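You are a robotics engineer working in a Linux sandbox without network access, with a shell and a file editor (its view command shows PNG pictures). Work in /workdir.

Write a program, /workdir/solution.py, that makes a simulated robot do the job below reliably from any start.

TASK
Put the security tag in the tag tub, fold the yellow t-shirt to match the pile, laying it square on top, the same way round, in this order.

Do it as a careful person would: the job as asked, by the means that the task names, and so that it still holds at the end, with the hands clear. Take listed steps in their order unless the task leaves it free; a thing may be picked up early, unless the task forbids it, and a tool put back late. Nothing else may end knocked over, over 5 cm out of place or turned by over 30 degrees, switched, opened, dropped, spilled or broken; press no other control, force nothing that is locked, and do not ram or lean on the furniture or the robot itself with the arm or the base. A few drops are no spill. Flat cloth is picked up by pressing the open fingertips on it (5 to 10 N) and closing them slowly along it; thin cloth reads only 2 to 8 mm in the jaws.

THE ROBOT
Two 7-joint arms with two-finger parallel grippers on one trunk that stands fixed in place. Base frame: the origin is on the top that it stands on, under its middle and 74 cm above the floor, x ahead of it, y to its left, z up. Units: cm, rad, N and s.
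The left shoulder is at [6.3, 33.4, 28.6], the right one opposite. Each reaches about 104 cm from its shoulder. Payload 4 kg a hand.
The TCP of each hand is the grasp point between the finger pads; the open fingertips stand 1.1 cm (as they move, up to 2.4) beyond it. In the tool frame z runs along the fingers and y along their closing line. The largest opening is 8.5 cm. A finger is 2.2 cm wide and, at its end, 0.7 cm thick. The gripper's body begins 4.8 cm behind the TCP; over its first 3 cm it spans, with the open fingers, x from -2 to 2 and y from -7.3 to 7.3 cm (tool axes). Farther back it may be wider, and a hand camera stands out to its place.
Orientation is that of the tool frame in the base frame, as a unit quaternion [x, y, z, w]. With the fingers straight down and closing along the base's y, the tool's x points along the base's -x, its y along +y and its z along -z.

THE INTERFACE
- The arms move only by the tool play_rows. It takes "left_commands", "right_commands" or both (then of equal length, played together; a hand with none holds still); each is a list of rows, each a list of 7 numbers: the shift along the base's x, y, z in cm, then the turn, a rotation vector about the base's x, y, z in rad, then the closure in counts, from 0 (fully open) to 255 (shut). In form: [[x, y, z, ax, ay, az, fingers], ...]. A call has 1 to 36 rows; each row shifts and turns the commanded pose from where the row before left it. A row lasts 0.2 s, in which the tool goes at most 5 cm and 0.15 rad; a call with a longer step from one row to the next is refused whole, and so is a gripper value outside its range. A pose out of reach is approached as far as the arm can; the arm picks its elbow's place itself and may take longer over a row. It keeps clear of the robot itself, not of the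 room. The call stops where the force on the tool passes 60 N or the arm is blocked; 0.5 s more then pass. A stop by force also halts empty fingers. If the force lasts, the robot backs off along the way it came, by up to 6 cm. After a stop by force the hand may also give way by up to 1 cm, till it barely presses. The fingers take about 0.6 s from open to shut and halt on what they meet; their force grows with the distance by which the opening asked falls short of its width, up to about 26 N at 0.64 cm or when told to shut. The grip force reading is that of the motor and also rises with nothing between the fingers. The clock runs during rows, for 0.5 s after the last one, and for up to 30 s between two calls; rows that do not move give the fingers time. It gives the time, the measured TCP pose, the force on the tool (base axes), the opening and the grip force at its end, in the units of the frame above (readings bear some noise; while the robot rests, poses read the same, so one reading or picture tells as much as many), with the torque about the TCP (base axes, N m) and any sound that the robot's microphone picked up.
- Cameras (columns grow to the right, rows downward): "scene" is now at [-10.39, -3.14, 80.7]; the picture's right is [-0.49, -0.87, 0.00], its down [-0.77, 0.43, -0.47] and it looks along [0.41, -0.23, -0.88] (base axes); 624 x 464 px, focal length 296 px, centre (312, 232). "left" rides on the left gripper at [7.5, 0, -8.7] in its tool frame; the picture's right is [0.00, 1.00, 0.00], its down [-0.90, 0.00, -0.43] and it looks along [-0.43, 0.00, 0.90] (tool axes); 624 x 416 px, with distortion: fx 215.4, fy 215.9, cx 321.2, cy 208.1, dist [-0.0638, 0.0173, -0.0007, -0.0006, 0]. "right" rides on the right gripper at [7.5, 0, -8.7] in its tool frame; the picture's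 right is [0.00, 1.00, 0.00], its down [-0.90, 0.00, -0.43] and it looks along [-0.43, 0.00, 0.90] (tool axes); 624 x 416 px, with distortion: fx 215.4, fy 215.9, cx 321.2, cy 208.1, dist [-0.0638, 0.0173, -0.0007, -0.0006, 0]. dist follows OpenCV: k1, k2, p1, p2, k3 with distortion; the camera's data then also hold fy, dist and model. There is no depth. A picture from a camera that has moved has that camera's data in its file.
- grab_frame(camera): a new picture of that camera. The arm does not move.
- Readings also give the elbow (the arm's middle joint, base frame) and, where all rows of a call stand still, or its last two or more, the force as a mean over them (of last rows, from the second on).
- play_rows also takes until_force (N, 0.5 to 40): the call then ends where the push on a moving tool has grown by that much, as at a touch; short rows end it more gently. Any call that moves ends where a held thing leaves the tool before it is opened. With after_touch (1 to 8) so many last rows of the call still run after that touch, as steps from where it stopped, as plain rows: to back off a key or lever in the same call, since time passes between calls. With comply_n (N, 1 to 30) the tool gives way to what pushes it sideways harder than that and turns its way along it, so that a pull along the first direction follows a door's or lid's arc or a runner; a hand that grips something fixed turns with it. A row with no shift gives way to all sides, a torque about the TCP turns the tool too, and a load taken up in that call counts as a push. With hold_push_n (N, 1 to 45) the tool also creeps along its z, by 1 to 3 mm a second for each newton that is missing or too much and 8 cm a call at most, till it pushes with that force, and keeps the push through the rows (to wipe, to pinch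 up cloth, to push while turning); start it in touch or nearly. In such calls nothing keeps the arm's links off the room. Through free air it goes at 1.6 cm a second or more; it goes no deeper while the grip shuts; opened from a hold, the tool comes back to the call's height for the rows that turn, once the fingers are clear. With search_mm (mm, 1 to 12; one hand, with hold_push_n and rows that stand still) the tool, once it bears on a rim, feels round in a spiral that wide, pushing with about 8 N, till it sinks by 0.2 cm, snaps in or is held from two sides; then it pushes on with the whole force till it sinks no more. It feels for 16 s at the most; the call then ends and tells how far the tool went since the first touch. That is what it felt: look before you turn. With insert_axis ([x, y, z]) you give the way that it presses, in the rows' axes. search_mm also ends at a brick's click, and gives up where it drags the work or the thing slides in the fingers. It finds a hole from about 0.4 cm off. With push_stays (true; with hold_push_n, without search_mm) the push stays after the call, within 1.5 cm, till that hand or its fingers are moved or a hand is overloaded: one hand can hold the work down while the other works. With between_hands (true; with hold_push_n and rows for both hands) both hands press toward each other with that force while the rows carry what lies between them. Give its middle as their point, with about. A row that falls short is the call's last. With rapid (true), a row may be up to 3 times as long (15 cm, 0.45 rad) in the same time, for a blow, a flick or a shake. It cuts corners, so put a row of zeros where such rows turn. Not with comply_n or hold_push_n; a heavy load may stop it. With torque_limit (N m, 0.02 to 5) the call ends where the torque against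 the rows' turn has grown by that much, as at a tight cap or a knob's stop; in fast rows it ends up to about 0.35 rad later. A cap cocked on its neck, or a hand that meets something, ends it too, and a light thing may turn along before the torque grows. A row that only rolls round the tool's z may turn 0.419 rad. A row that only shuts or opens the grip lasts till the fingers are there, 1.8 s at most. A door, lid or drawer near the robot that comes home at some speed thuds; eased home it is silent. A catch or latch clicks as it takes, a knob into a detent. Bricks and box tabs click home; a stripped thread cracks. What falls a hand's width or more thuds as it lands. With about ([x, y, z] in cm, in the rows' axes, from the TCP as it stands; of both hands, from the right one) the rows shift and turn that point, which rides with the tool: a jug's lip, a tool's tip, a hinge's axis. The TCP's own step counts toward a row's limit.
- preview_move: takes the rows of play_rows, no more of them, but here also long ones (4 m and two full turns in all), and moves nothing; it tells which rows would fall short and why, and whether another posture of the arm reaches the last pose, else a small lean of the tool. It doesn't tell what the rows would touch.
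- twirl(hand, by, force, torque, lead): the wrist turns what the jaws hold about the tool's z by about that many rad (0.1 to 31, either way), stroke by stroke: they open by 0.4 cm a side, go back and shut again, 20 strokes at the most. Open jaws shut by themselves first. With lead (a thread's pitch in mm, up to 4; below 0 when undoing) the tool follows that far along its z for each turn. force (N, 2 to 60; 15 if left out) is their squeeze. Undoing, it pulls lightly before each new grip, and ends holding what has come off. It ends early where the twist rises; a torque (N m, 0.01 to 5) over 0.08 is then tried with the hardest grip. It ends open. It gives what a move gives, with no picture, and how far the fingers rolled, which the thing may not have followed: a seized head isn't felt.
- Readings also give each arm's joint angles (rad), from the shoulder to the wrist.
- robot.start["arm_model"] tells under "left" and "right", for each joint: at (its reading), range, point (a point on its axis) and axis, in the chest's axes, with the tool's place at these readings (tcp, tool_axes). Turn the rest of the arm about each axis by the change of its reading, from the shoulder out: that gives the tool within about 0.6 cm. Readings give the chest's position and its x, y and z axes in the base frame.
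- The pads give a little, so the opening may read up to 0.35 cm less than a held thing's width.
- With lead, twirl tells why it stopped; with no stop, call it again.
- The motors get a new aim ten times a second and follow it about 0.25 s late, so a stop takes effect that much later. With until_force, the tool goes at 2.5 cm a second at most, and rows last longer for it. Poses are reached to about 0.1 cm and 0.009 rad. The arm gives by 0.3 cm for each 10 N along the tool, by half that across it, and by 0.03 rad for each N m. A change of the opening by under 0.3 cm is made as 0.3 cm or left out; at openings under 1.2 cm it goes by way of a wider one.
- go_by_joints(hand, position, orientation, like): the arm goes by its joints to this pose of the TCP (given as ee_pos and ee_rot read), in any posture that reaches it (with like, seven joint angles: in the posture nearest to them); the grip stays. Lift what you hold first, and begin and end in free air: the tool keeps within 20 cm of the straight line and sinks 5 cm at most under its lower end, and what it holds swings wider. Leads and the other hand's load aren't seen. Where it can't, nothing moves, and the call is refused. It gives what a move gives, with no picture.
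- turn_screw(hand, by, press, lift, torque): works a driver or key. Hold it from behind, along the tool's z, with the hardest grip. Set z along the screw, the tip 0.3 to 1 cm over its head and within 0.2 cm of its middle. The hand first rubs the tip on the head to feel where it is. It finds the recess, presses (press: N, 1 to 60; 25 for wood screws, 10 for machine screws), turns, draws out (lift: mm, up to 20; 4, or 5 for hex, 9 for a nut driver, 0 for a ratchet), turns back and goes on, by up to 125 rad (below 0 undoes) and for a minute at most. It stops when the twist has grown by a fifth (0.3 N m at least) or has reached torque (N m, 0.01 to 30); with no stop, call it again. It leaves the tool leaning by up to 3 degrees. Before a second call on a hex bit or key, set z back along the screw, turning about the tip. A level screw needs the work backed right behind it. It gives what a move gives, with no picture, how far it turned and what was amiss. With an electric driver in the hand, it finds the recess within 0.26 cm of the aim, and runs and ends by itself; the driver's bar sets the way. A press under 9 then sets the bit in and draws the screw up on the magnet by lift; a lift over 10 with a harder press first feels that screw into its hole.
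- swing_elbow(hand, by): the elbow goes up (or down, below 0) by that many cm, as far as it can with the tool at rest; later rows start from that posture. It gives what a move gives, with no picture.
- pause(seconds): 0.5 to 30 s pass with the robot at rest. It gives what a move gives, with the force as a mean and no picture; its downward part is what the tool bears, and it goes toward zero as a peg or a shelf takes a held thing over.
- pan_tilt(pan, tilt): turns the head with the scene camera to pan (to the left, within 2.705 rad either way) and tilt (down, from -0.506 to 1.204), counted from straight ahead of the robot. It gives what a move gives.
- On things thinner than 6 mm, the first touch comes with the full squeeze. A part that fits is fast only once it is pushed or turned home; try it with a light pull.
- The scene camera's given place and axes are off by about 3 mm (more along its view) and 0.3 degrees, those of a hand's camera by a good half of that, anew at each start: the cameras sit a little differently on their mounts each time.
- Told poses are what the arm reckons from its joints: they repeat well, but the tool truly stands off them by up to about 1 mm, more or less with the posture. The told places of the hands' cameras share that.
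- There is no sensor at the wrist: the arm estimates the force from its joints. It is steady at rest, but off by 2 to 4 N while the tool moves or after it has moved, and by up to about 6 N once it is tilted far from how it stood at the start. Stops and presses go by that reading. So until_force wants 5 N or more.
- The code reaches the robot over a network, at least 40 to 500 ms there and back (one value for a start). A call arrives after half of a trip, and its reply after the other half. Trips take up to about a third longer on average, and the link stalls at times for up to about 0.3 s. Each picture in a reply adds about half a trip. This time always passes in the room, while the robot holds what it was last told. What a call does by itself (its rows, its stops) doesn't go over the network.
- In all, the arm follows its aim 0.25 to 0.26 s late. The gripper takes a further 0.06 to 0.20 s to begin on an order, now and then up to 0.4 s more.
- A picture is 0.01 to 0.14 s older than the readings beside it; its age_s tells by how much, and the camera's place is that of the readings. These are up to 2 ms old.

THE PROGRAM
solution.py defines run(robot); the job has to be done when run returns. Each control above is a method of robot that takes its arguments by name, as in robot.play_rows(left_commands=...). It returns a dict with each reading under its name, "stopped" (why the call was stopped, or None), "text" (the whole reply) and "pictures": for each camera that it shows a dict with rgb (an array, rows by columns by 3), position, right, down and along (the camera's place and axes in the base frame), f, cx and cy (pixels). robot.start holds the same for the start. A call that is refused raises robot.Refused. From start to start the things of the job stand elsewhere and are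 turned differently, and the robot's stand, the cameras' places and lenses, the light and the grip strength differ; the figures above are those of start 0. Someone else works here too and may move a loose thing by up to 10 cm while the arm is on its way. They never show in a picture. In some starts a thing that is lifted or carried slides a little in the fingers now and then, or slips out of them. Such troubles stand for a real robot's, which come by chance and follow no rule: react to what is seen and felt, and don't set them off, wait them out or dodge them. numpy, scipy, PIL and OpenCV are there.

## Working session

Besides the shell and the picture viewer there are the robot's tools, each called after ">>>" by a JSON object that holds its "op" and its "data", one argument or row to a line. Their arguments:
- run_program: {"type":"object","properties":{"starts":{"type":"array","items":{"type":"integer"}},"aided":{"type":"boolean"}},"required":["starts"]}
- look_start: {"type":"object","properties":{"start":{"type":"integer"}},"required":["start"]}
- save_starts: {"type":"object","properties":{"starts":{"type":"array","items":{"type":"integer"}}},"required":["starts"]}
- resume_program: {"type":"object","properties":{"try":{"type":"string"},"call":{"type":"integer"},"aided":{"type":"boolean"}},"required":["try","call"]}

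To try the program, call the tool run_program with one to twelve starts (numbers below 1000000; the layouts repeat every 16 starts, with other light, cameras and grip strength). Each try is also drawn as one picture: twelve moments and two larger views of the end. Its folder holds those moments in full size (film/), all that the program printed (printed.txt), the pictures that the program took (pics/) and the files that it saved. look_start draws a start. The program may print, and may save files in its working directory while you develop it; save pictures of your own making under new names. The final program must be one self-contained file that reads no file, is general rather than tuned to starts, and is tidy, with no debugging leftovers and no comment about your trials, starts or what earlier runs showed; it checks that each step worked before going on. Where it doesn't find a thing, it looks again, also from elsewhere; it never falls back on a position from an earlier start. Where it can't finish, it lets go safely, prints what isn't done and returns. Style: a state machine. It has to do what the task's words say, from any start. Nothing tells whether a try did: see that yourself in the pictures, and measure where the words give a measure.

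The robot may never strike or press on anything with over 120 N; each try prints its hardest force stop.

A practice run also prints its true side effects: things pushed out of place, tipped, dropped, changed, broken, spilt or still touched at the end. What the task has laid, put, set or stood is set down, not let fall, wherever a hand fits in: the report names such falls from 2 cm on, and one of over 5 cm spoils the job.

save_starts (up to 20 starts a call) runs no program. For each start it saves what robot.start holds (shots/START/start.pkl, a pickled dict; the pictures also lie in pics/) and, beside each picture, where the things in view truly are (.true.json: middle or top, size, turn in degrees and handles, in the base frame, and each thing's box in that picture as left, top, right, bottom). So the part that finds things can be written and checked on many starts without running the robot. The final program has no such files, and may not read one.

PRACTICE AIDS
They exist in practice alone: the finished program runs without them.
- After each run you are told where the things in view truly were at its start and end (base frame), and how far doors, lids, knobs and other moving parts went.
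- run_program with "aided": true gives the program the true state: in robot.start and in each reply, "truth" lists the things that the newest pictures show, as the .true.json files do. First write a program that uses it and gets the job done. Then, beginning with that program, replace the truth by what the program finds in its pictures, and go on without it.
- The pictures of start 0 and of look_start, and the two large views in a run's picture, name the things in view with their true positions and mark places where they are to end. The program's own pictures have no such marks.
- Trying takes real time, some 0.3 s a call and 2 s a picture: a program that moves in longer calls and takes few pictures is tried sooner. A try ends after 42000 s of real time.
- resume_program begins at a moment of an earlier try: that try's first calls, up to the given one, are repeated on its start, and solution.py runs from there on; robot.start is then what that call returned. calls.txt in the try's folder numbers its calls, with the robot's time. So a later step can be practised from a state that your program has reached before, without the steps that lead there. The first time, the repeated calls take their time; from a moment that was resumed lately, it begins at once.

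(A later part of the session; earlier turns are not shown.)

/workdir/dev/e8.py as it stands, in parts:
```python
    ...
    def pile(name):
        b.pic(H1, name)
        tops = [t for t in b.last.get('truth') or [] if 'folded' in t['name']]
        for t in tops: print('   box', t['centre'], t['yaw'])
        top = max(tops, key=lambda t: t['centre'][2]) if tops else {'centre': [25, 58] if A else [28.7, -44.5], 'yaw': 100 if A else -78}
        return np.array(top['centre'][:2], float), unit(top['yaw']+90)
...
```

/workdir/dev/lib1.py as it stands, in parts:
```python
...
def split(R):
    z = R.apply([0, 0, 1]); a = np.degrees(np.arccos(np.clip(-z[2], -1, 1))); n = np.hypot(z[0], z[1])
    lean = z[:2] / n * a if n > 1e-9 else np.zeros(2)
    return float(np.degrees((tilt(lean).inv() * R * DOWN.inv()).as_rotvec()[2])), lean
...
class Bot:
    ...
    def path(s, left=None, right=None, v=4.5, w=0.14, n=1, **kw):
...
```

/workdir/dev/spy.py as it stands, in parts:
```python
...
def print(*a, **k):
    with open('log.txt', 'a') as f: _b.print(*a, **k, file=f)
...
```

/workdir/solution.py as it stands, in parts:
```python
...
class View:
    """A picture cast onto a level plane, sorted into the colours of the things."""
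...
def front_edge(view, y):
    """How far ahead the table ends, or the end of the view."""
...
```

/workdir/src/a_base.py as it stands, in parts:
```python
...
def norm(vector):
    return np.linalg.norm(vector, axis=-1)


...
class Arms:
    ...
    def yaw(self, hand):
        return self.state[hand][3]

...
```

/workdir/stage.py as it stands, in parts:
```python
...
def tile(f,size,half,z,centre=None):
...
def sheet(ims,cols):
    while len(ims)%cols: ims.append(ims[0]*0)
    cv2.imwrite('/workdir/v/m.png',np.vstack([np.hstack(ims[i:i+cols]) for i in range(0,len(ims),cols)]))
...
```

View /workdir/v/m.png

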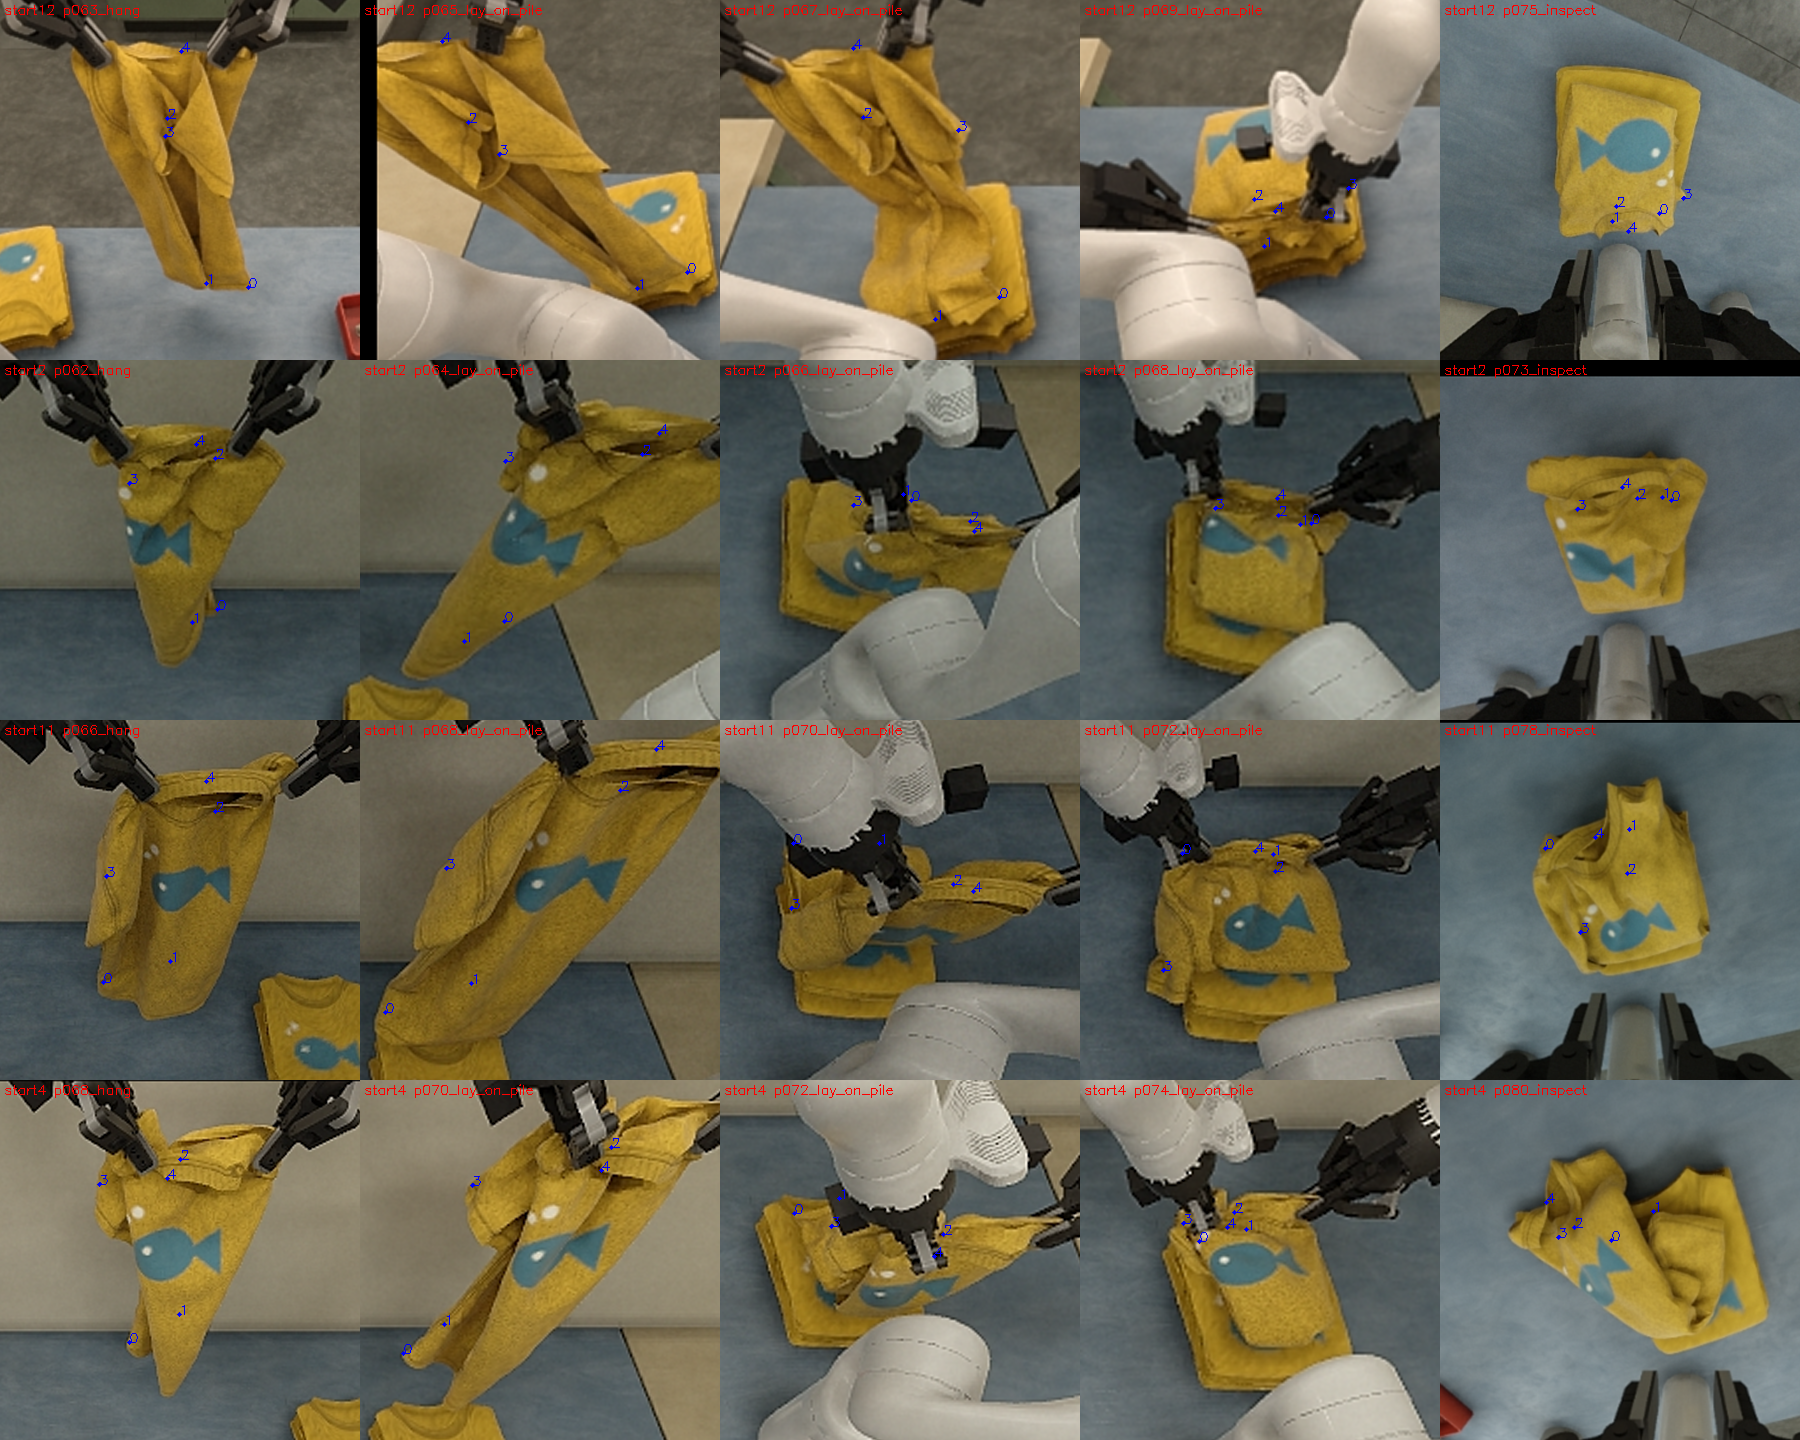

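```bash
cd /workdir; python -c "import mujoco; print(mujoco.__version__)"; ls runs/012_start142 runs/012_start108 runs/012_start110| tr '\n' ' '; cat mont.py cam.py; cat runs/012_start142/log.txt | grep -v '^#' | cut -c1-200 | tail -30
```

```text
3.10.0
runs/012_start108: a0.pkl a0.png a2.pkl a2.png calls.txt film film.png log.txt pics pile.pkl pile.png printed.txt solution.py  runs/012_start110: a0.pkl a0.png a2.pkl a2.png a3.pkl a3.png a5.pkl a5.png a6.pkl a6.png a7.pkl a7.png a9.pkl a9.png b0.pkl b0.png calls.txt film film.png log.txt pics pile.pkl pile.png printed.txt solution.py  runs/012_start142: a0.pkl a0.png a2.pkl a2.png a3.pkl a3.png a5.pkl a5.png a6.pkl a6.png a7.pkl a7.png a8.pkl a8.png a9.pkl a9.png b0.pkl b0.png b1.pkl b1.png b2.pkl b2.png calls.txt film film.png log.txt pics pile.pkl pile.png printed.txt solution.py import sys,cv2,numpy as np
def mont(files,out,cols=2,scale=1.0,label=True):
    ims=[]
    for f in files:
        im=cv2.imread(f)
        if im is None: print('missing',f); continue
        if scale!=1: im=cv2.resize(im,None,fx=scale,fy=scale,interpolation=cv2.INTER_AREA if scale<1 else cv2.INTER_CUBIC)
        if label: cv2.putText(im,'/'.join(f.split('/')[-2:])[-28:-4],(4,14),0,0.45,(0,0,255),1)
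        ims.append(im)
    H=max(i.shape[0] for i in ims);W=max(i.shape[1] for i in ims)
    rows=(len(ims)+cols-1)//cols
    o=np.zeros((rows*H,cols*W,3),np.uint8)
    for k,i in enumerate(ims): o[k//cols*H:k//cols*H+i.shape[0],k%cols*W:k%cols*W+i.shape[1]]=i
    cv2.imwrite(out,o)
if __name__=='__main__':
    mont(sys.argv[3:],'/workdir/v/m.png',int(sys.argv[1]),float(sys.argv[2]))
import numpy as np, cv2
def project(p,P):
    P=np.asarray(P,float); d=P-np.asarray(p['position'])
    z=d@np.asarray(p['along']); z=np.where(z>1e-3,z,1e-3)
    x=d@np.asarray(p['right'])/z; y=d@np.asarray(p['down'])/z
    if 'dist' in p:
        k1,k2,p1,p2,k3=p['dist']; r=x*x+y*y; g=1+k1*r+k2*r*r+k3*r**3
        x,y=x*g+2*p1*x*y+p2*(r+2*x*x), y*g+p1*(r+2*y*y)+2*p2*x*y
    return np.stack([p['cx']+p['f']*x,p['cy']+p.get('fy',p['f'])*y],-1)
def ortho(p,x0,x1,y0,y1,s,z=0):
    xs=x1-(np.arange(round((x1-x0)*s))+.5)/s; ys=y1-(np.arange(round((y1-y0)*s))+.5)/s
    X,Y=np.meshgrid(xs,ys,indexing='ij')
    uv=project(p,np.stack([X,Y,np.full_like(X,z)],-1)).astype(np.float32)-0.5
    return cv2.remap(p['rgb'],uv[...,0],uv[...,1],cv2.INTER_CUBIC)
def grid(im,x0,x1,y0,y1,s,step=10):
    im=np.ascontiguousarray(im)
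    for x in range(int(np.ceil(x0/step))*step,int(x1)+1,step):
        for y in range(int(np.ceil(y0/step))*step,int(y1)+1,step):
            cv2.drawMarker(im,(int((y1-y)*s),int((x1-x)*s)),(255,0,0) if (x==0 or y==0) else (255,255,255),cv2.MARKER_CROSS,5,1)
    return im
     hem [[50.4, 4.6, 2.7], [57.1, -18.4, 2.7]] slv [[32.0, -27.0, 0.6], [38.1, -2.8, 2.3]] neck [23.4, -7.0, 0.3] top 5.2 open 0.56
     hem [[50.4, 4.5, 2.8], [57.1, -18.4, 2.7]] slv [[32.0, -27.1, 0.6], [38.1, -2.8, 2.3]] neck [23.4, -7.0, 0.3] top 5.2 open 0.56
     hem [[50.5, 4.6, 2.8], [55.0, -18.7, 2.4]] slv [[31.9, -7.6, 0.9], [38.4, -2.5, 2.4]] neck [23.4, -6.8, 0.5] top 5.2 open 0.42
     hem [[51.5, 5.7, 2.3], [55.2, -18.8, 2.3]] slv [[33.2, -6.4, 1.8], [38.9, -0.5, 2.4]] neck [23.6, -4.4, 0.5] top 4.5 open 0.47
edges {'left': (np.float64(12.5), 31.25), 'right': (np.float64(10.5), 31.25)}
     hem [[51.4, 5.4, 1.9], [55.7, -19.7, 1.0]] slv [[33.2, -6.4, 1.8], [38.8, -0.5, 2.4]] neck [23.6, -4.4, 0.5] top 4.2 open 0.47
     hem [[51.8, 3.4, 2.1], [56.2, -18.4, 0.6]] slv [[33.5, -6.4, 1.8], [38.9, -0.3, 2.4]] neck [23.6, -4.5, 0.5] top 3.8 open 0.46
     hem [[51.6, -2.4, 2.5], [56.2, -18.4, 0.4]] slv [[33.4, -6.4, 1.8], [39.0, -0.5, 2.5]] neck [23.6, -4.4, 0.5] top 4.4 open 0.44
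     hem [[51.5, -3.9, 4.3], [56.2, -18.4, 0.4]] slv [[33.5, -6.4, 1.8], [39.2, -0.7, 2.5]] neck [23.8, -4.4, 0.5] top 5.2 open 0.43
     hem [[51.5, -4.0, 4.3], [56.2, -18.4, 0.4]] slv [[33.5, -6.4, 1.8], [39.2, -0.7, 2.5]] neck [23.8, -4.4, 0.5] top 5.2 open 0.43
     hem [[51.5, -3.9, 4.2], [56.6, -17.1, 1.2]] slv [[33.5, -6.4, 1.8], [39.2, -0.7, 2.5]] neck [23.7, -4.4, 0.5] top 5.1 open 0.43
     hem [[51.4, -2.7, 4.2], [56.9, -17.2, 0.8]] slv [[33.5, -6.4, 1.8], [39.1, -0.5, 2.5]] neck [23.7, -4.4, 0.5] top 5.1 open 0.45
     hem [[51.8, -3.0, 2.6], [56.9, -17.2, 1.0]] slv [[33.5, -6.4, 1.8], [39.1, -0.5, 2.5]] neck [23.7, -4.4, 0.5] top 3.7 open 0.45
     hem [[54.5, -3.4, 2.4], [57.6, -16.6, 2.4]] slv [[34.8, -6.1, 1.8], [40.6, -0.4, 2.5]] neck [25.0, -3.6, 0.6] top 3.8 open 0.43
     hem [[35.7, -3.2, 4.1], [38.8, -16.2, 2.7]] slv [[34.2, -5.9, 1.6], [37.3, -0.7, 0.4]] neck [24.4, -4.0, 0.5] top 5.7 open 0.27
     hem [[28.1, -3.2, 5.3], [32.9, -18.3, 4.1]] slv [[32.7, -6.1, 1.7], [35.6, -0.3, 1.4]] neck [22.8, -4.7, 0.4] top 7.0 open 0.28
     hem [[28.2, -3.4, 5.1], [32.8, -18.3, 4.1]] slv [[32.7, -6.1, 1.7], [35.6, -0.3, 1.4]] neck [22.8, -4.7, 0.4] top 7.0 open 0.28
strip 22.5 -1.5
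     hem [[28.3, -3.2, 5.3], [32.7, -18.2, 4.1]] slv [[32.7, -6.0, 1.7], [35.6, -0.3, 1.2]] neck [22.8, -4.7, 0.4] top 7.0 open 0.28
     hem [[30.2, -2.6, 5.1], [34.9, -18.4, 3.9]] slv [[34.5, -6.1, 1.7], [37.9, -0.4, 1.3]] neck [24.6, -4.7, 0.5] top 6.9 open 0.27
     hem [[27.4, -2.2, 10.8], [29.7, -19.7, 16.8]] slv [[30.4, -7.0, 15.9], [29.0, 0.7, 17.6]] neck [33.3, -4.5, 8.4] top 32.1 open 0.12
     hem [[27.7, -2.0, 10.7], [29.7, -19.7, 16.8]] slv [[30.3, -6.9, 15.9], [28.9, 0.7, 17.5]] neck [33.2, -4.5, 8.4] top 32.1 open 0.12
     hem [[38.2, -35.1, 10.7], [44.1, -51.5, 16.7]] slv [[41.6, -39.6, 15.5], [38.3, -32.2, 17.4]] neck [43.7, -36.2, 8.6] top 32.3 open 0.12
     hem [[32.8, -35.6, 6.6], [30.9, -53.9, 4.4]] slv [[32.9, -42.2, 6.4], [28.2, -33.6, 5.9]] neck [37.9, -36.8, 5.2] top 9.9 open 0.33
     hem [[32.8, -35.7, 6.4], [31.0, -53.9, 4.4]] slv [[33.0, -42.2, 6.3], [28.3, -33.6, 5.6]] neck [38.4, -37.0, 4.9] top 10.0 open 0.34
TEXT t: 179.0 | left_ee_pos: [15.9, -38.34, 18.15] | left_ee_rot: [0.753, -0.613, 0.02, 0.238] | left_force: [0.7, 0.4, -0.2] | left_ft_torque: [-0.02, 0.07, -0.32] | left_grip_width: 2.44 | left_fing
     hem [[26.0, -37.4, 6.4], [24.4, -55.7, 4.4]] slv [[26.2, -43.9, 6.3], [21.5, -35.4, 5.6]] neck [31.5, -38.7, 4.8] top 10.0 open 0.34
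     hem [[25.9, -37.4, 6.4], [24.3, -55.7, 4.4]] slv [[26.1, -43.9, 6.3], [21.4, -35.4, 5.6]] neck [31.5, -38.7, 4.8] top 10.0 open 0.34
   box [20.5, -46.6, 5.2] -86.0
   box [22.5, -46.6, 3.1] -76.0
```

```bash
cd /workdir; cat > /tmp/old.py <<'E'
import sys; sys.path.insert(0,'/workdir')
import stage, os, numpy as np
ims=[]
for s in (142,110,190,62):
    for n in ('a5','a6','a7','a8','a9'):
        f=f'runs/012_start{s}/{n}.pkl'
        ims.append(stage.tile(f,340,28,0.5) if os.path.exists(f) else np.zeros((340,340,3),np.uint8))
stage.sheet(ims,5)
E
python /tmp/old.py; pip list 2>/dev/null | tr '\n' ';' | tr -s ' ' | cut -c1-1500
```

```text
(no output)
```

View /workdir/v/m.png

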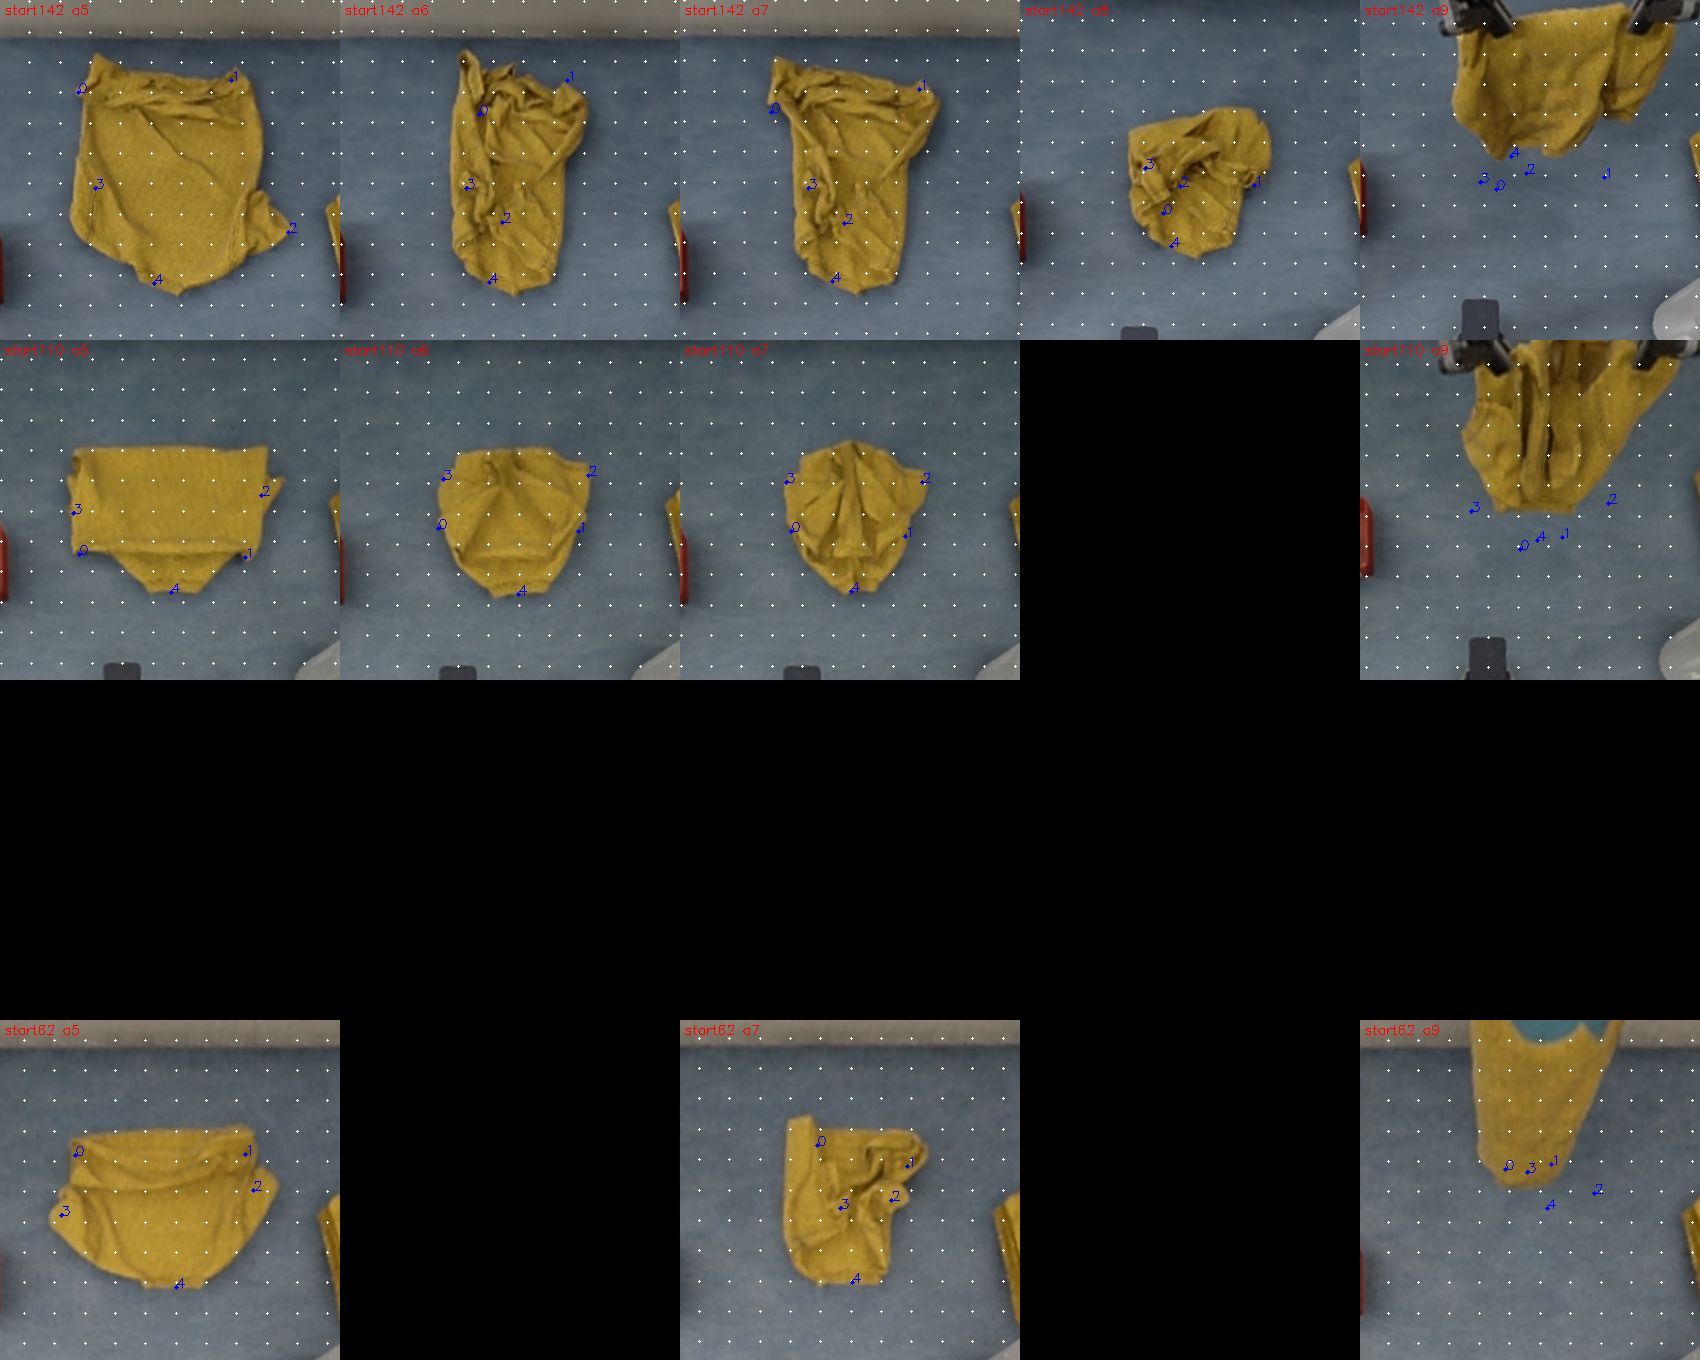

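```bash
cd /workdir; grep -v '^#' runs/012_start110/log.txt | cut -c1-160 | sed -n 18,60p | awk 'NR%2==1'; python - <<'E'
import pickle,glob,sys,numpy as np
sys.path.insert(0,'.')
import solution as S
for d in sorted(glob.glob('runs/01[45]_*'),key=lambda d:int(d.split('start')[1])):
    f=sorted(glob.glob(d+'/p*_survey.pkl'))
    if f:
        p=pickle.load(open(f[0],'rb')); v=S.View(p,0.0)
        T=[t for t in (p.get('truth') or []) if 'own_corners' in t]
        print(d[5:], round(S.front_edge(v,0.0),1), T[0]['own_corners'][2][:2] if T else None, end=' | ')
E
```

```text
     hem [[17.1, 7.4, 45.7], [17.3, -20.4, 43.6]] slv [[21.6, -24.8, 12.7], [23.0, 8.5, 10.7]] neck [19.1, -8.5, 3.6] top 46.3 open 0.16
     hem [[27.9, 7.5, 2.3], [28.4, -20.5, 0.4]] slv [[37.9, -22.7, 0.1], [34.6, 8.1, 0.1]] neck [21.9, -8.3, 0.8] top 5.2 open 0.42
collar -21.75 centre -8.75 body 35.0
     hem [[27.9, 7.2, 0.2], [27.4, -20.3, 0.2]] slv [[37.6, -22.8, 0.1], [34.6, 8.2, 0.1]] neck [21.6, -8.1, 0.6] top 3.9 open 0.43
     hem [[34.0, 1.4, 3.0], [27.9, -21.9, 0.2]] slv [[37.8, -24.8, 0.1], [41.8, 0.0, 1.0]] neck [22.0, -9.7, 0.7] top 4.6 open 0.36
     hem [[33.8, 1.9, 2.5], [31.8, -20.2, 3.8]] slv [[40.7, -21.9, 0.2], [41.8, 0.4, 0.5]] neck [21.9, -10.0, 0.8] top 5.9 open 0.31
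edges {'left': (np.float64(11.5), 12.01923076923077), 'right': (np.float64(11.75), 12.225)}
     hem [[33.2, 1.7, 1.9], [32.6, -19.6, 1.8]] slv [[40.1, -22.7, 0.4], [39.7, 4.4, 0.4]] neck [22.4, -9.9, 1.2] top 5.0 open 0.33
     hem [[32.3, -0.3, 2.6], [32.5, -20.4, 1.4]] slv [[40.2, -23.0, 0.2], [40.4, 0.3, 0.3]] neck [21.7, -11.8, 0.2] top 4.8 open 0.3
     hem [[32.2, 1.9, 2.5], [31.4, -17.0, 2.6]] slv [[40.3, -19.8, 0.2], [40.3, 2.7, 0.2]] neck [22.3, -8.1, 0.2] top 4.9 open 0.29
     hem [[32.1, 2.0, 2.5], [31.5, -17.0, 2.6]] slv [[40.3, -19.9, 0.2], [40.2, 3.3, 0.1]] neck [22.3, -8.1, 0.2] top 4.8 open 0.29
     hem [[23.6, -5.1, 16.5], [26.0, -12.5, 18.0]] slv [[32.1, -19.8, 29.5], [30.4, 2.8, 17.8]] neck [25.0, -8.2, 9.7] top 32.8 open 0.16
     hem [[35.6, -39.9, 16.2], [38.9, -44.7, 17.2]] slv [[45.6, -51.7, 29.6], [37.7, -31.0, 17.0]] neck [37.2, -41.3, 9.7] top 33.0 open 0.15
     hem [[27.0, -41.8, 6.4], [30.1, -46.2, 7.4]] slv [[21.0, -57.1, 6.0], [26.3, -34.7, 5.2]] neck [34.7, -41.8, 6.5] top 12.8 open 0.25
014_start0 45.2 [9.4, -17.2] | 014_start1 40.2 [11.6, 15.8] | 015_start1 40.0 [11.6, 15.8] | 014_start2 63.8 [34.0, -6.3] | 015_start2 63.8 [34.0, -6.3] | 014_start3 64.0 [24.8, -4.7] | 014_start4 59.6 [24.4, -6.4] | 015_start4 59.6 [24.4, -6.4] | 014_start5 39.4 [14.2, 6.3] | 015_start5 39.4 [14.2, 6.3] | 014_start6 40.6 [4.4, 11.2] | 015_start6 40.6 [4.4, 11.2] | 015_start7 45.0 [16.8, 0.3] | 014_start7 45.0 [16.8, 0.3] | 015_start8 40.2 [11.1, 7.5] | 014_start8 40.2 [11.1, 7.5] | 014_start9 59.6 [20.1, -7.4] | 015_start9 59.6 [20.1, -7.4] | 014_start10 45.0 [16.9, -28.2] | 015_start10 45.0 [16.9, -28.2] | 015_start11 58.4 [26.0, -2.9] | 014_start11 58.4 [26.0, -2.9] | 015_start12 45.2 [19.3, -3.0] | 015_start13 40.4 [15.9, 0.6] | 
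```

```bash
mkdir -p /workdir/sur && cd /workdir/sur && cat > cloth.py <<'E'
"""My own coarse single-sheet model of the shirt, for comparing fold sequences offline."""
import numpy as np, mujoco, cv2, time
from scipy.spatial import Delaunay
from scipy.spatial.transform import Rotation as R
HALF = [(0,0.6),(5.5,0),(6.2,1.2),(14.5,5),(21.3,9),(18.8,17.3),(15.75,16.5),(15.75,41.5),(0,41.5)]
POLY = np.array(HALF[:-1]+[(-u,d) for u,d in HALF[-2:0:-1]])
def mesh(h):
    pts=[]
    for a,b in zip(POLY,np.roll(POLY,-1,0)):
        n=max(1,round(np.linalg.norm(b-a)/h)); pts+=[a+(b-a)*i/n for i in range(n)]
    P=POLY.astype(np.float32); rng=np.random.default_rng(0)
    for j,d in enumerate(np.arange(41.5,0,-h*0.866)):
        for u in (np.arange(-15,16)+0.5*(j%2))*h:
            if cv2.pointPolygonTest(P,(float(u),float(d)),True)>0.55*h: pts.append(np.array([u,d])+rng.normal(0,0.08*h,2))
    pts=np.array(pts); T=Delaunay(pts).simplices
    a,b,c=(pts[T[:,i]] for i in range(3)); ar=((b-a)[:,0]*(c-a)[:,1]-(b-a)[:,1]*(c-a)[:,0])/2
    keep=[abs(A)>0.2 and cv2.pointPolygonTest(P,tuple(map(float,pts[t].mean(0))),True)>0.1 for t,A in zip(T,ar)]
    T=T[keep]; ar=ar[keep]; T[ar<0]=T[ar<0][:,::-1]
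    return pts,T
def unit(a): return np.array([np.cos(np.radians(a)),np.sin(np.radians(a))])
def rot(yaw,lean):
    l=np.radians(lean); return R.from_rotvec([l[1],-l[0],0])*R.from_euler('z',yaw,degrees=True)
class Cloth:
    def __init__(s,h=1.8,stiff=1.0,edge=200,pile=None,collar=(41,0),down=180,face=-1,dt=0.004,mu=0.8,z0=0):
        s.uv,s.T=mesh(h); n=s.n=len(s.uv); s.edge=edge; s.pile=pile; s.face=face
        d=unit(down); a=np.array([-d[1],d[0]])*face
        xy=np.array(collar)+s.uv[:,1:]*d+s.uv[:,:1]*a
        s.flat=np.c_[xy,np.full(n,0.2+z0)]
        bodies=''.join(f'<body name="v{i}" pos="{p[0]/100} {p[1]/100} {p[2]/100}"><inertial pos="0 0 0" mass="{0.06/n}" diaginertia="1e-9 1e-9 1e-9"/>'
            +''.join(f'<joint type="slide" axis="{ax}" damping="{0.06/n*3}"/>' for ax in ('1 0 0','0 1 0','0 0 1'))+'</body>' for i,p in enumerate(s.flat))
        eq=''.join(f'<connect body1="v{i}" body2="world" anchor="0 0 0" active="false" solref="{2*dt} 1" solimp="0.99 0.999 0.001"/>' for i in range(n))
        table=f'<geom type="box" pos="{edge/100-1.5} 0 -0.05" size="1.5 1.5 0.05" friction="{mu}"/>' if edge<150 else f'<geom type="plane" size="2 2 .1" friction="{mu}"/>'
        if pile is not None: table+=f'<geom type="box" pos="{pile[0]/100} {pile[1]/100} 0.0315" size="0.105 0.085 0.0315" euler="0 0 {pile[2]}" friction="{mu}"/>'
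        xml=f'''<mujoco><option timestep="{dt}" solver="CG" iterations="30" tolerance="1e-6" integrator="Euler" jacobian="sparse"/><size memory="200M"/>
        <default><geom solref="{2*dt} 1" solimp="0.95 0.99 0.001"/></default>
        <worldbody>{table}{bodies}</worldbody>
        <deformable><flex name="c" dim="2" radius="0.0018" body="{' '.join(f'v{i}' for i in range(n))}" vertex="{' '.join(['0 0 0']*n)}" element="{' '.join(map(str,s.T.ravel()))}">
        <contact selfcollide="auto" internal="false" condim="3" friction="{mu}" solref="{2*dt} 1" solimp="0.95 0.99 0.001"/>
        <elasticity young="{stiff*3e4}" poisson="0" thickness="0.001" elastic2d="bend"/></flex></deformable>
        <equality>{eq}<flex flex="c" solref="{2*dt} 1" solimp="0.95 0.99 0.001"/></equality></mujoco>'''
        s.m=mujoco.MjModel.from_xml_string(xml); s.d=mujoco.MjData(s.m); mujoco.mj_forward(s.m,s.d)
        s.hand={}; s.held={}; s.frames=[]; s.dt=dt
    @property
    def x(s): return s.flat+s.d.qpos.reshape(-1,3)*100
    def at(s,u,d): return s.x[np.argmin(np.linalg.norm(s.uv-(u,d),axis=1))]
    def aim(s):
        for h,(ids,loc) in s.held.items():
            st=s.hand[h]; s.m.eq_data[ids,3:6]=(st[:3]+rot(st[3],st[4:6]).apply(loc))/100
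    def run(s,t,f=None):
        k=max(1,round(t/s.dt/2))
        for i in range(k):
            if f: f((i+1)/k)
            s.aim(); mujoco.mj_step(s.m,s.d,2)
    def pinch(s,grips,opening=5.0):
        """grips: hand -> (xy, yaw along the pads, lean)."""
        plans={}; x=s.x; taken=np.zeros(s.n,bool)
        for h,(p,yaw,*lean) in grips.items():
            p=np.array(p[:2],float); a=(x[:,:2]-p)@unit(yaw); c=(x[:,:2]-p)@unit(yaw+90)
            ids=np.where((np.abs(a)<1.25)&(np.abs(c)<opening/2+0.3)&(x[:,2]>-1))[0]
            base=x[ids,2].min()-0.2 if len(ids) else 0; base=6.3 if base>5.5 else 0
            lean=np.array(lean[0] if lean else (0,0),float)
            s.hand[h]=np.array([*p,base,yaw,*lean]); inv=rot(yaw,lean).inv()
            now=inv.apply(x[ids]-s.hand[h][:3]); lay=np.minimum(x[ids,2]-base,3)
            if not len(ids): print('pinch misses',h); continue
            ang=np.clip(c[ids]/0.6,-1,1)
            goal=np.c_[a[ids],ang*(0.2+0.3*lay),0.2+np.maximum(opening/2-np.abs(c[ids]),0)+0.3*lay*(1-np.abs(ang))]
            s.held[h]=(ids,now); plans[h]=(now,goal); s.d.eq_active[ids]=1
        def f(k):
            for h,(now,goal) in plans.items():
                loc=now+(goal-now)*k; loc[:,2]=now[:,2]+(goal-now)[:,2]*np.sqrt(1-(1-k)**2); s.held[h]=(s.held[h][0],loc)
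        s.run(0.6,f)
    def release(s,*hands,t=0.5):
        for h in hands or list(s.held): s.d.eq_active[s.held.pop(h)[0]]=0
        s.run(t)
    def move(s,paths,v=20):
        """paths: hand -> [(x,y,z[,yaw[,lx,ly]])]"""
        for i in range(max(map(len,paths.values()))):
            A={h:s.hand[h].copy() for h in paths}; B={h:s.hand[h].copy() for h in paths}
            for h,p in paths.items():
                q=p[min(i,len(p)-1)]; B[h][:len(q)]=q
            t=max(max(np.linalg.norm((B[h]-A[h])[:3])/v,np.linalg.norm((B[h]-A[h])[3:])/60) for h in paths)
            def f(k):
                for h in paths: s.hand[h]=A[h]+(B[h]-A[h])*k
            s.run(t if t>1e-6 else 0.6,f)
    def snap(s,name=''):
        s.frames.append((name,s.x.copy(),[s.hand[h][:3].copy() for h in s.held]))
    def draw(s,x,tips,name,size=300,half=27,view='top'):
        c=(x.min(0)+x.max(0))/2; k=size/2/half
        B=np.array([[0,-1,0],[-1,0,0],[0,0,1.]]) if view=='top' else np.array([[0.6,-0.8,0],[-0.27,-0.2,-0.94],[-0.75,-0.57,0.34]])
        P=lambda q:((np.asarray(q)-c)@B.T)[...,:2]*k+size/2
        im=np.full((size,size,3),(150,130,110),np.uint8)
        for gx in range(-20,80,5):
            for gy in range(-80,81,5):
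                if gx<=s.edge: cv2.circle(im,tuple(int(v) for v in P((gx,gy,0))),1,(255,255,255),-1)
        if s.pile is not None:
            q=[(*(np.array(s.pile[:2])+a*10.5*unit(s.pile[2])+b*8.5*unit(s.pile[2]+90)),6.3) for a,b in ((1,1),(1,-1),(-1,-1),(-1,1))]
            cv2.fillPoly(im,[P(q).astype(np.int32)],(90,90,200))
        t=x[s.T]; N=np.cross(t[:,1]-t[:,0],t[:,2]-t[:,0]); N/=np.linalg.norm(N,axis=1)[:,None]+1e-9
        uv=s.uv[s.T].mean(1)
        for i in np.argsort((t.mean(1)-c)@B[2]):
            front=(N[i]@B[2])<0; n=N[i]*np.sign(N[i]@B[2])
            col=np.array((40,200,245) if front else (120,190,200),float)
            if front and np.hypot(uv[i,0]/5,(uv[i,1]-13)/3)<1: col=np.array((200,150,40.))
            if uv[i,1]<2.2 and abs(uv[i,0])<5.5: col=np.array((40,90,230.))
            sh=0.5+0.5*max(0,n@(B[2]*0.8+B[0]*0.4-B[1]*0.45))
            cv2.fillConvexPoly(im,(P(t[i])*16).astype(np.int32),tuple(col*sh),cv2.LINE_AA,4)
        for q in tips: cv2.circle(im,tuple(int(v) for v in P(q)),4,(0,0,0),-1)
        cv2.putText(im,f'{name} top{x[:,2].max():.1f}',(4,14),0,0.42,(0,0,255),1); return im
    def row(s,**k):
        return [s.draw(x,t,n,view='side' if x[:,2].max()>16 else 'top',**k) for n,x,t in s.frames]
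def sheet(rows,out='/workdir/v/m.png'):
    n=max(map(len,rows)); cv2.imwrite(out,np.vstack([np.hstack(r+[r[0]*0]*(n-len(r))) for r in rows]))
E
cat > t1.py <<'E'
from cloth import *
import sys
rows=[]
for stiff in map(float,sys.argv[1:]):
    t=time.time(); c=Cloth(stiff=stiff); print('n',c.n)
    c.run(0.2); c.snap('flat')
    c.pinch({'l':((0.5,14.4),90),'r':((0.5,-14.4),90)}); 
    c.move({h:[(x,s*14.4,z) for x,z in ((4,7),(12,12),(24,12),(33,7),(38,1.5))] for h,s in (('l',1),('r',-1))}); c.snap('held'); c.release(); c.snap(f'{stiff}')
    print(stiff,'real',time.time()-t,'sim',c.d.time, c.x.min(0), c.x.max(0)); rows.append(c.row())
sheet(rows)
E
timeout 500 python t1.py 1 10
```

```text
n 512
1.0 real 222.2331690788269 sim 3.640000000000003 [80.57093649 48.89277639 62.75473834] [101.96162095  61.82338434  84.49995394]
n 512
10.0 real 208.25320529937744 sim 3.640000000000003 [ 2.32095286e+01 -1.68544427e+01  1.89491381e-02] [38.31010212 -3.17674937  6.46865442]
```

```bash
cd /workdir/sur && python - <<'E'
src=open('cloth.py').read()
a=src.index('class Cloth:'); b=src.index('    def at(s,u,d)')
new='''import scipy.sparse as sp
from scipy.spatial import cKDTree
G=980.; DT=0.0006; SUB=10; TH=0.42
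dot=lambda a,b: np.einsum('ij,ij->i',a,b)
class Cloth:
    def __init__(s,h=1.6,stiff=1.0,edge=200,pile=None,collar=(41,0),down=180,face=-1,mu=0.8,mut=0.7,z0=0):
        s.uv,s.T=mesh(h); n=s.n=len(s.uv); s.edge=edge; s.pile=pile; s.face=face; s.mu=mu; s.mut=mut; s.h=h
        d=unit(down); a=np.array([-d[1],d[0]])*face
        s.x=np.c_[np.array(collar)+s.uv[:,1:]*d+s.uv[:,:1]*a,np.full(n,0.2+z0)]; s.v=np.zeros((n,3))
        E={}
        for t in s.T:
            for i in range(3): E.setdefault(tuple(sorted((t[i],t[(i+1)%3]))),[]).append(t[(i+2)%3])
        e=np.array(list(E)); m=len(e)
        s.D=sp.csr_matrix((np.tile([1.,-1],m),(np.repeat(np.arange(m),2),e.ravel())),(m,n)); s.Dt=s.D.T.tocsr()
        s.L=np.linalg.norm(s.D@s.uv,axis=1); s.k=2.6e5
        U=s.uv; cr=lambda a,b:abs(a[0]*b[1]-a[1]*b[0]); cot=lambda a,b:(a@b)/cr(a,b); r=[];c=[];v=[];k=0
        for (i,j),o in E.items():
            if len(o)<2: continue
            p,q=o; e0=U[j]-U[i]; c01=cot(e0,U[p]-U[i]); c02=cot(e0,U[q]-U[i]); c03=cot(-e0,U[p]-U[j]); c04=cot(-e0,U[q]-U[j])
            A=(cr(e0,U[p]-U[i])+cr(e0,U[q]-U[i]))/2; w=np.sqrt(1/A)
            r+=[k]*4; c+=[i,j,p,q]; v+=[w*(c03+c04),w*(c01+c02),-w*(c01+c03),-w*(c02+c04)]; k+=1
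        K=sp.csr_matrix((v,(r,c)),(k,n)); s.Q=(K.T@K*(G*stiff**3/(0.866*h*h))).tocsr()
        s.cen=U[s.T].mean(1); s.slip=np.zeros((3,n,3))
        s.hand={}; s.held={}; s.frames=[]; s.time=0
    def contacts(s):
        x,n,T=s.x,s.n,s.T; t=x[T]
        P=cKDTree(x).sparse_distance_matrix(cKDTree(t.mean(1)),0.95*s.h,output_type='ndarray'); i,j=P['i'],P['j']
        du=s.uv[i]-s.cen[j]; k=dot(du,du)>(1.3*s.h)**2; i,j=i[k],j[k]
        N=np.cross(t[:,1]-t[:,0],t[:,2]-t[:,0]); A=np.sqrt(dot(N,N)); N/=A[:,None]
        r=x[i]-t[j,0]; hgt=dot(r,N[j]); k=np.abs(hgt)<TH+0.3; i,j,r,hgt=i[k],j[k],r[k],hgt[k]
        g1=np.cross(t[:,2]-t[:,0],N)/A[:,None]; g2=np.cross(N,t[:,1]-t[:,0])/A[:,None]
        b1,b2=dot(r,g1[j]),dot(r,g2[j]); B=np.c_[1-b1-b2,b1,b2]; out=np.maximum(-B.min(1),0)
        k=out<0.2; i,j,hgt,B,out=i[k],j[k],hgt[k],B[k],out[k]
        VN=np.zeros((n,3)); np.add.at(VN,T.ravel(),np.repeat(N,3,0))
        nn=N[j]*np.sign(hgt)[:,None]; slot=(dot(nn,VN[i])>0).astype(int)
        o=np.argsort(np.abs(hgt)+2*out); _,f=np.unique((slot*n+i)[o],return_index=True); k=o[f]
        i,j,B,nn,slot=i[k],j[k],B[k],nn[k],slot[k]
        # table and pile
        best=np.full(n,9.); gn=np.zeros((n,3))
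        for c,yaw,half in [((s.edge-200,0,-2),0,(200,200,2))]+([((*s.pile[:2],0),s.pile[2],(10.5,8.5,6.3))] if s.pile is not None else []):
            M=R.from_euler('z',yaw,degrees=True).as_matrix(); q=(x-c)@M; dd=np.abs(q)-half+0.6; o=np.maximum(dd,0); dist=np.sqrt(dot(o,o))
            w=(o/np.maximum(dist,1e-9)[:,None]*np.sign(q))@M.T; w[dist==0]=(0,0,1); dist=dist-0.6; k=dist<best; best[k]=dist[k]; gn[k]=w[k]
        g=np.where(best<0.5)[0]; m=len(i)
        C=sp.csr_matrix((np.r_[np.c_[np.ones(m),-B].ravel(),np.ones(len(g))],np.r_[np.c_[i,T[j]].ravel(),g],np.r_[np.arange(m+1)*4,4*m+1+np.arange(len(g))]),(m+len(g),n))
        nn=np.r_[nn,gn[g]]; off=np.r_[np.full(m,TH),dot(x[g],gn[g])-best[g]+0.2]
        return C,nn,off,np.r_[slot,np.full(len(g),2)],np.r_[i,g],np.r_[np.full(m,s.mu),np.full(len(g),s.mut)],np.r_[np.full(m,7e4),np.full(len(g),3e5)]
    def step(s):
        C,nn,off,slot,ids,mu,kc=s.contacts(); Ct=C.T.tocsr(); u=s.slip[slot,ids]; x,v=s.x,s.v; u-=nn*dot(u,nn)[:,None]
        pins=[(i,(s.hand[h][:3]+rot(s.hand[h][3],s.hand[h][4:6]).apply(loc)-x[i])/(SUB*DT)) for h,(i,loc) in s.held.items()]
        for _ in range(SUB):
            y=x+v*0.0004; e=s.D@y; l=np.sqrt(dot(e,e))
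            a=s.Dt@(e*(s.k*(s.L/l-1))[:,None])-s.Q@(x+v*0.002)
            cv=C@v; vn=dot(cv,nn); fn=np.maximum(kc*(off-dot(C@x,nn)),0); fn=np.maximum(fn-(fn>0)*vn*120,0)
            vt=cv-nn*vn[:,None]; u+=vt*DT; u*=np.minimum(1,mu*fn/(kc*np.sqrt(dot(u,u))+1e-9))[:,None]
            a+=Ct@(nn*fn[:,None]-u*kc[:,None]); a[:,2]-=G
            v*=1-4*DT; v+=a*DT
            for i,w in pins: v[i]=w
            x+=v*DT
        s.slip[:]=0; s.slip[slot,ids]=u; s.time+=SUB*DT
'''
src=src[:a]+new+src[b:]
a=src.index('    def aim(s):'); b=src.index('    def pinch(')
src=src[:a]+'''    def run(s,t,f=None):
        k=max(1,round(t/DT/SUB))
        for i in range(k):
            if f: f((i+1)/k)
            s.step()
'''+src[b:]
src=src.replace('; s.d.eq_active[ids]=1','').replace('s.d.eq_active[s.held.pop(h)[0]]=0','s.held.pop(h)').replace('mujoco, ','').replace('x=s.x; taken','x=s.x.copy(); taken')
open('cloth.py','w').write(src)
E
sed -i 's/c.d.time/c.time/' t1.py; export OMP_NUM_THREADS=1 OPENBLAS_NUM_THREADS=1; timeout 500 python t1.py 0.7 1.0 1.5
```

```text
n 636
0.7 real 2.0216495990753174 sim 3.647999999999942 [ 20.1854279  -21.2995434    0.16361372] [40.99978847 21.29959916  2.08780156]
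n 636
1.0 real 2.011442184448242 sim 3.647999999999942 [ 20.19652959 -21.29967624   0.16464853] [41.00000563 21.29962717  2.30755187]
n 636
1.5 real 1.9887564182281494 sim 3.647999999999942 [ 20.20369104 -21.29961963   0.16916556] [40.99545276 21.29917565  1.71118879]
```

View /workdir/v/m.png

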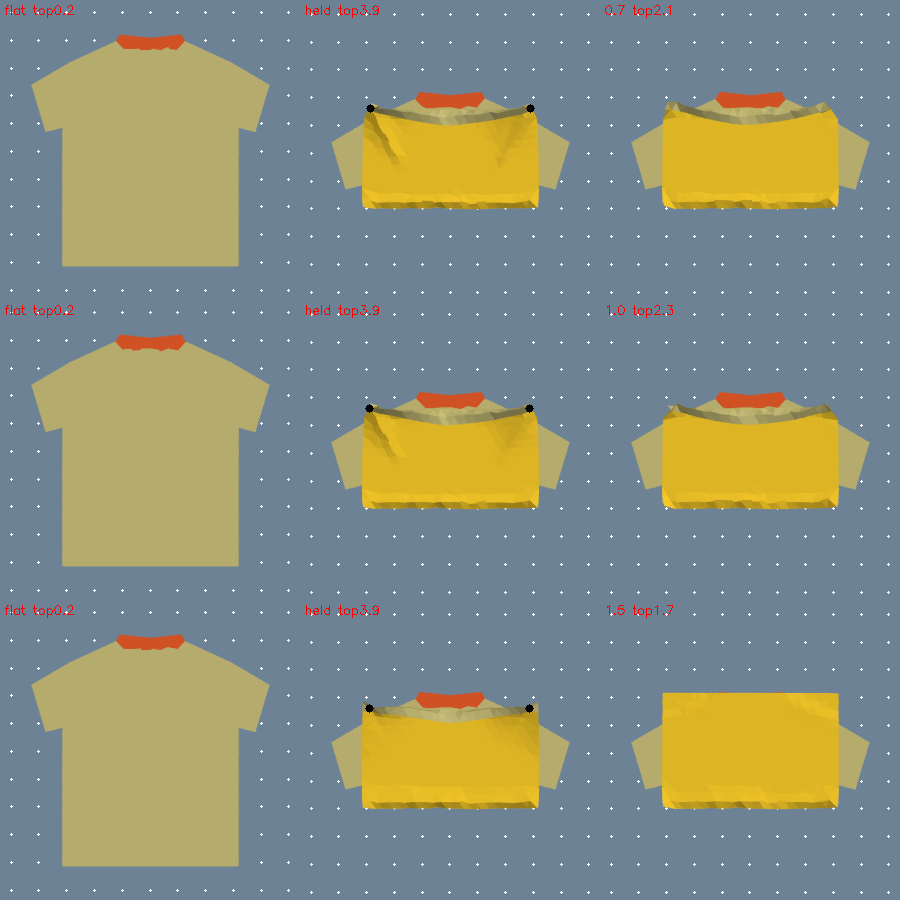

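```bash
cd /workdir/sur && cat > lib.py <<'E'
import os; os.environ['OMP_NUM_THREADS']=os.environ['OPENBLAS_NUM_THREADS']='1'
from cloth import *
from multiprocessing import Pool
import copy, sys
LR=(('l',1),('r',-1))
def par(f,args,**k):
    with Pool(2) as p: rows=p.map(f,args,1)
    sheet(rows)
def hem_hang(c,x=44,half=14.4):
    a=c.at(0,41.5); c.pinch({h:((a[0]+0.8,s*half),90) for h,s in LR})
    c.move({h:[(a[0]+8,s*half,15),(x-12,s*half,35),(x,s*half,44),(x,s*half,44),(x,s*half,44)] for h,s in LR})
def fold_over(c,h,end,rise,lean,v=15):
    st=c.hand[h].copy(); end=np.array(end,float)
    c.move({h:[(*(st[:3]+k*(end-st[:3])+(0,0,g*rise)),st[3],*(k*np.array(lean))) for k,g in ((0.12,0.55),(0.35,0.92),(0.6,0.95),(0.85,0.5),(1,0))]},v)
    c.release(h)
E
cat > t2.py <<'E'
from lib import *
def f(a):
    stiff,mu=a
    c=Cloth(stiff=stiff,mu=mu,mut=mu); hem_hang(c)
    both=lambda pts:{h:[(41-d,s*14.4,z,90,-l,0) for d,z,l in pts] for h,s in LR}
    c.move(both([(0,42,0),(2,40.5,0),(22,20.5,8)]),9); c.move(both([(26.5,12.5,20),(23,7,20),(26,2,20)]),15); c.release(); c.snap(f'{a}')
    top=c.at(0,0)[0]
    c.pinch({h:((c.at(-s*c.face*-1*21,9)[0]-1,s*20.2),0) for h,s in LR},4)
    c.move({h:[(top-8,s*19.5,2)] for h,s in LR},7)
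    for h,s in LR: fold_over(c,h,(top-6,s*-1,2),7.8,(0,25*s)); c.snap()
    top=c.at(0,0)[0]
    c.pinch({h:((top-1.9,s*5.2),90,(0,-s*22)) for h,s in LR},6.2)
    car=lambda pts:{h:[(x,s*5.3,z,90,0,-s*32) for x,z in pts] for h,s in LR}
    c.move(car([(top-4,8),(top-9,20),(top-12,34),(top-10,47),(top-10,47)])); c.snap('hang')
    c.pile=(30,0,180); c.move(car([(23,47.3)]*2))
    c.move(car([(30-a,6.3+z) for a,z in ((6,38),(3,35),(-3,29.5),(-9,24),(-10.5,21.5))]),11); c.snap()
    c.move(car([(30-a,6.3+z) for a,z in ((-7,19.5),(-2,16),(3.5,10),(7,4.8),(8,2.8))]),11); c.release(); c.snap()
    return c.row()
par(f,[(1.2,0.8),(1.6,0.8),(2.2,0.8),(2.2,0.5)])
E
time timeout 500 python t2.py
```

```text
real	0m35.109s
user	1m5.361s
sys	0m0.151s
```

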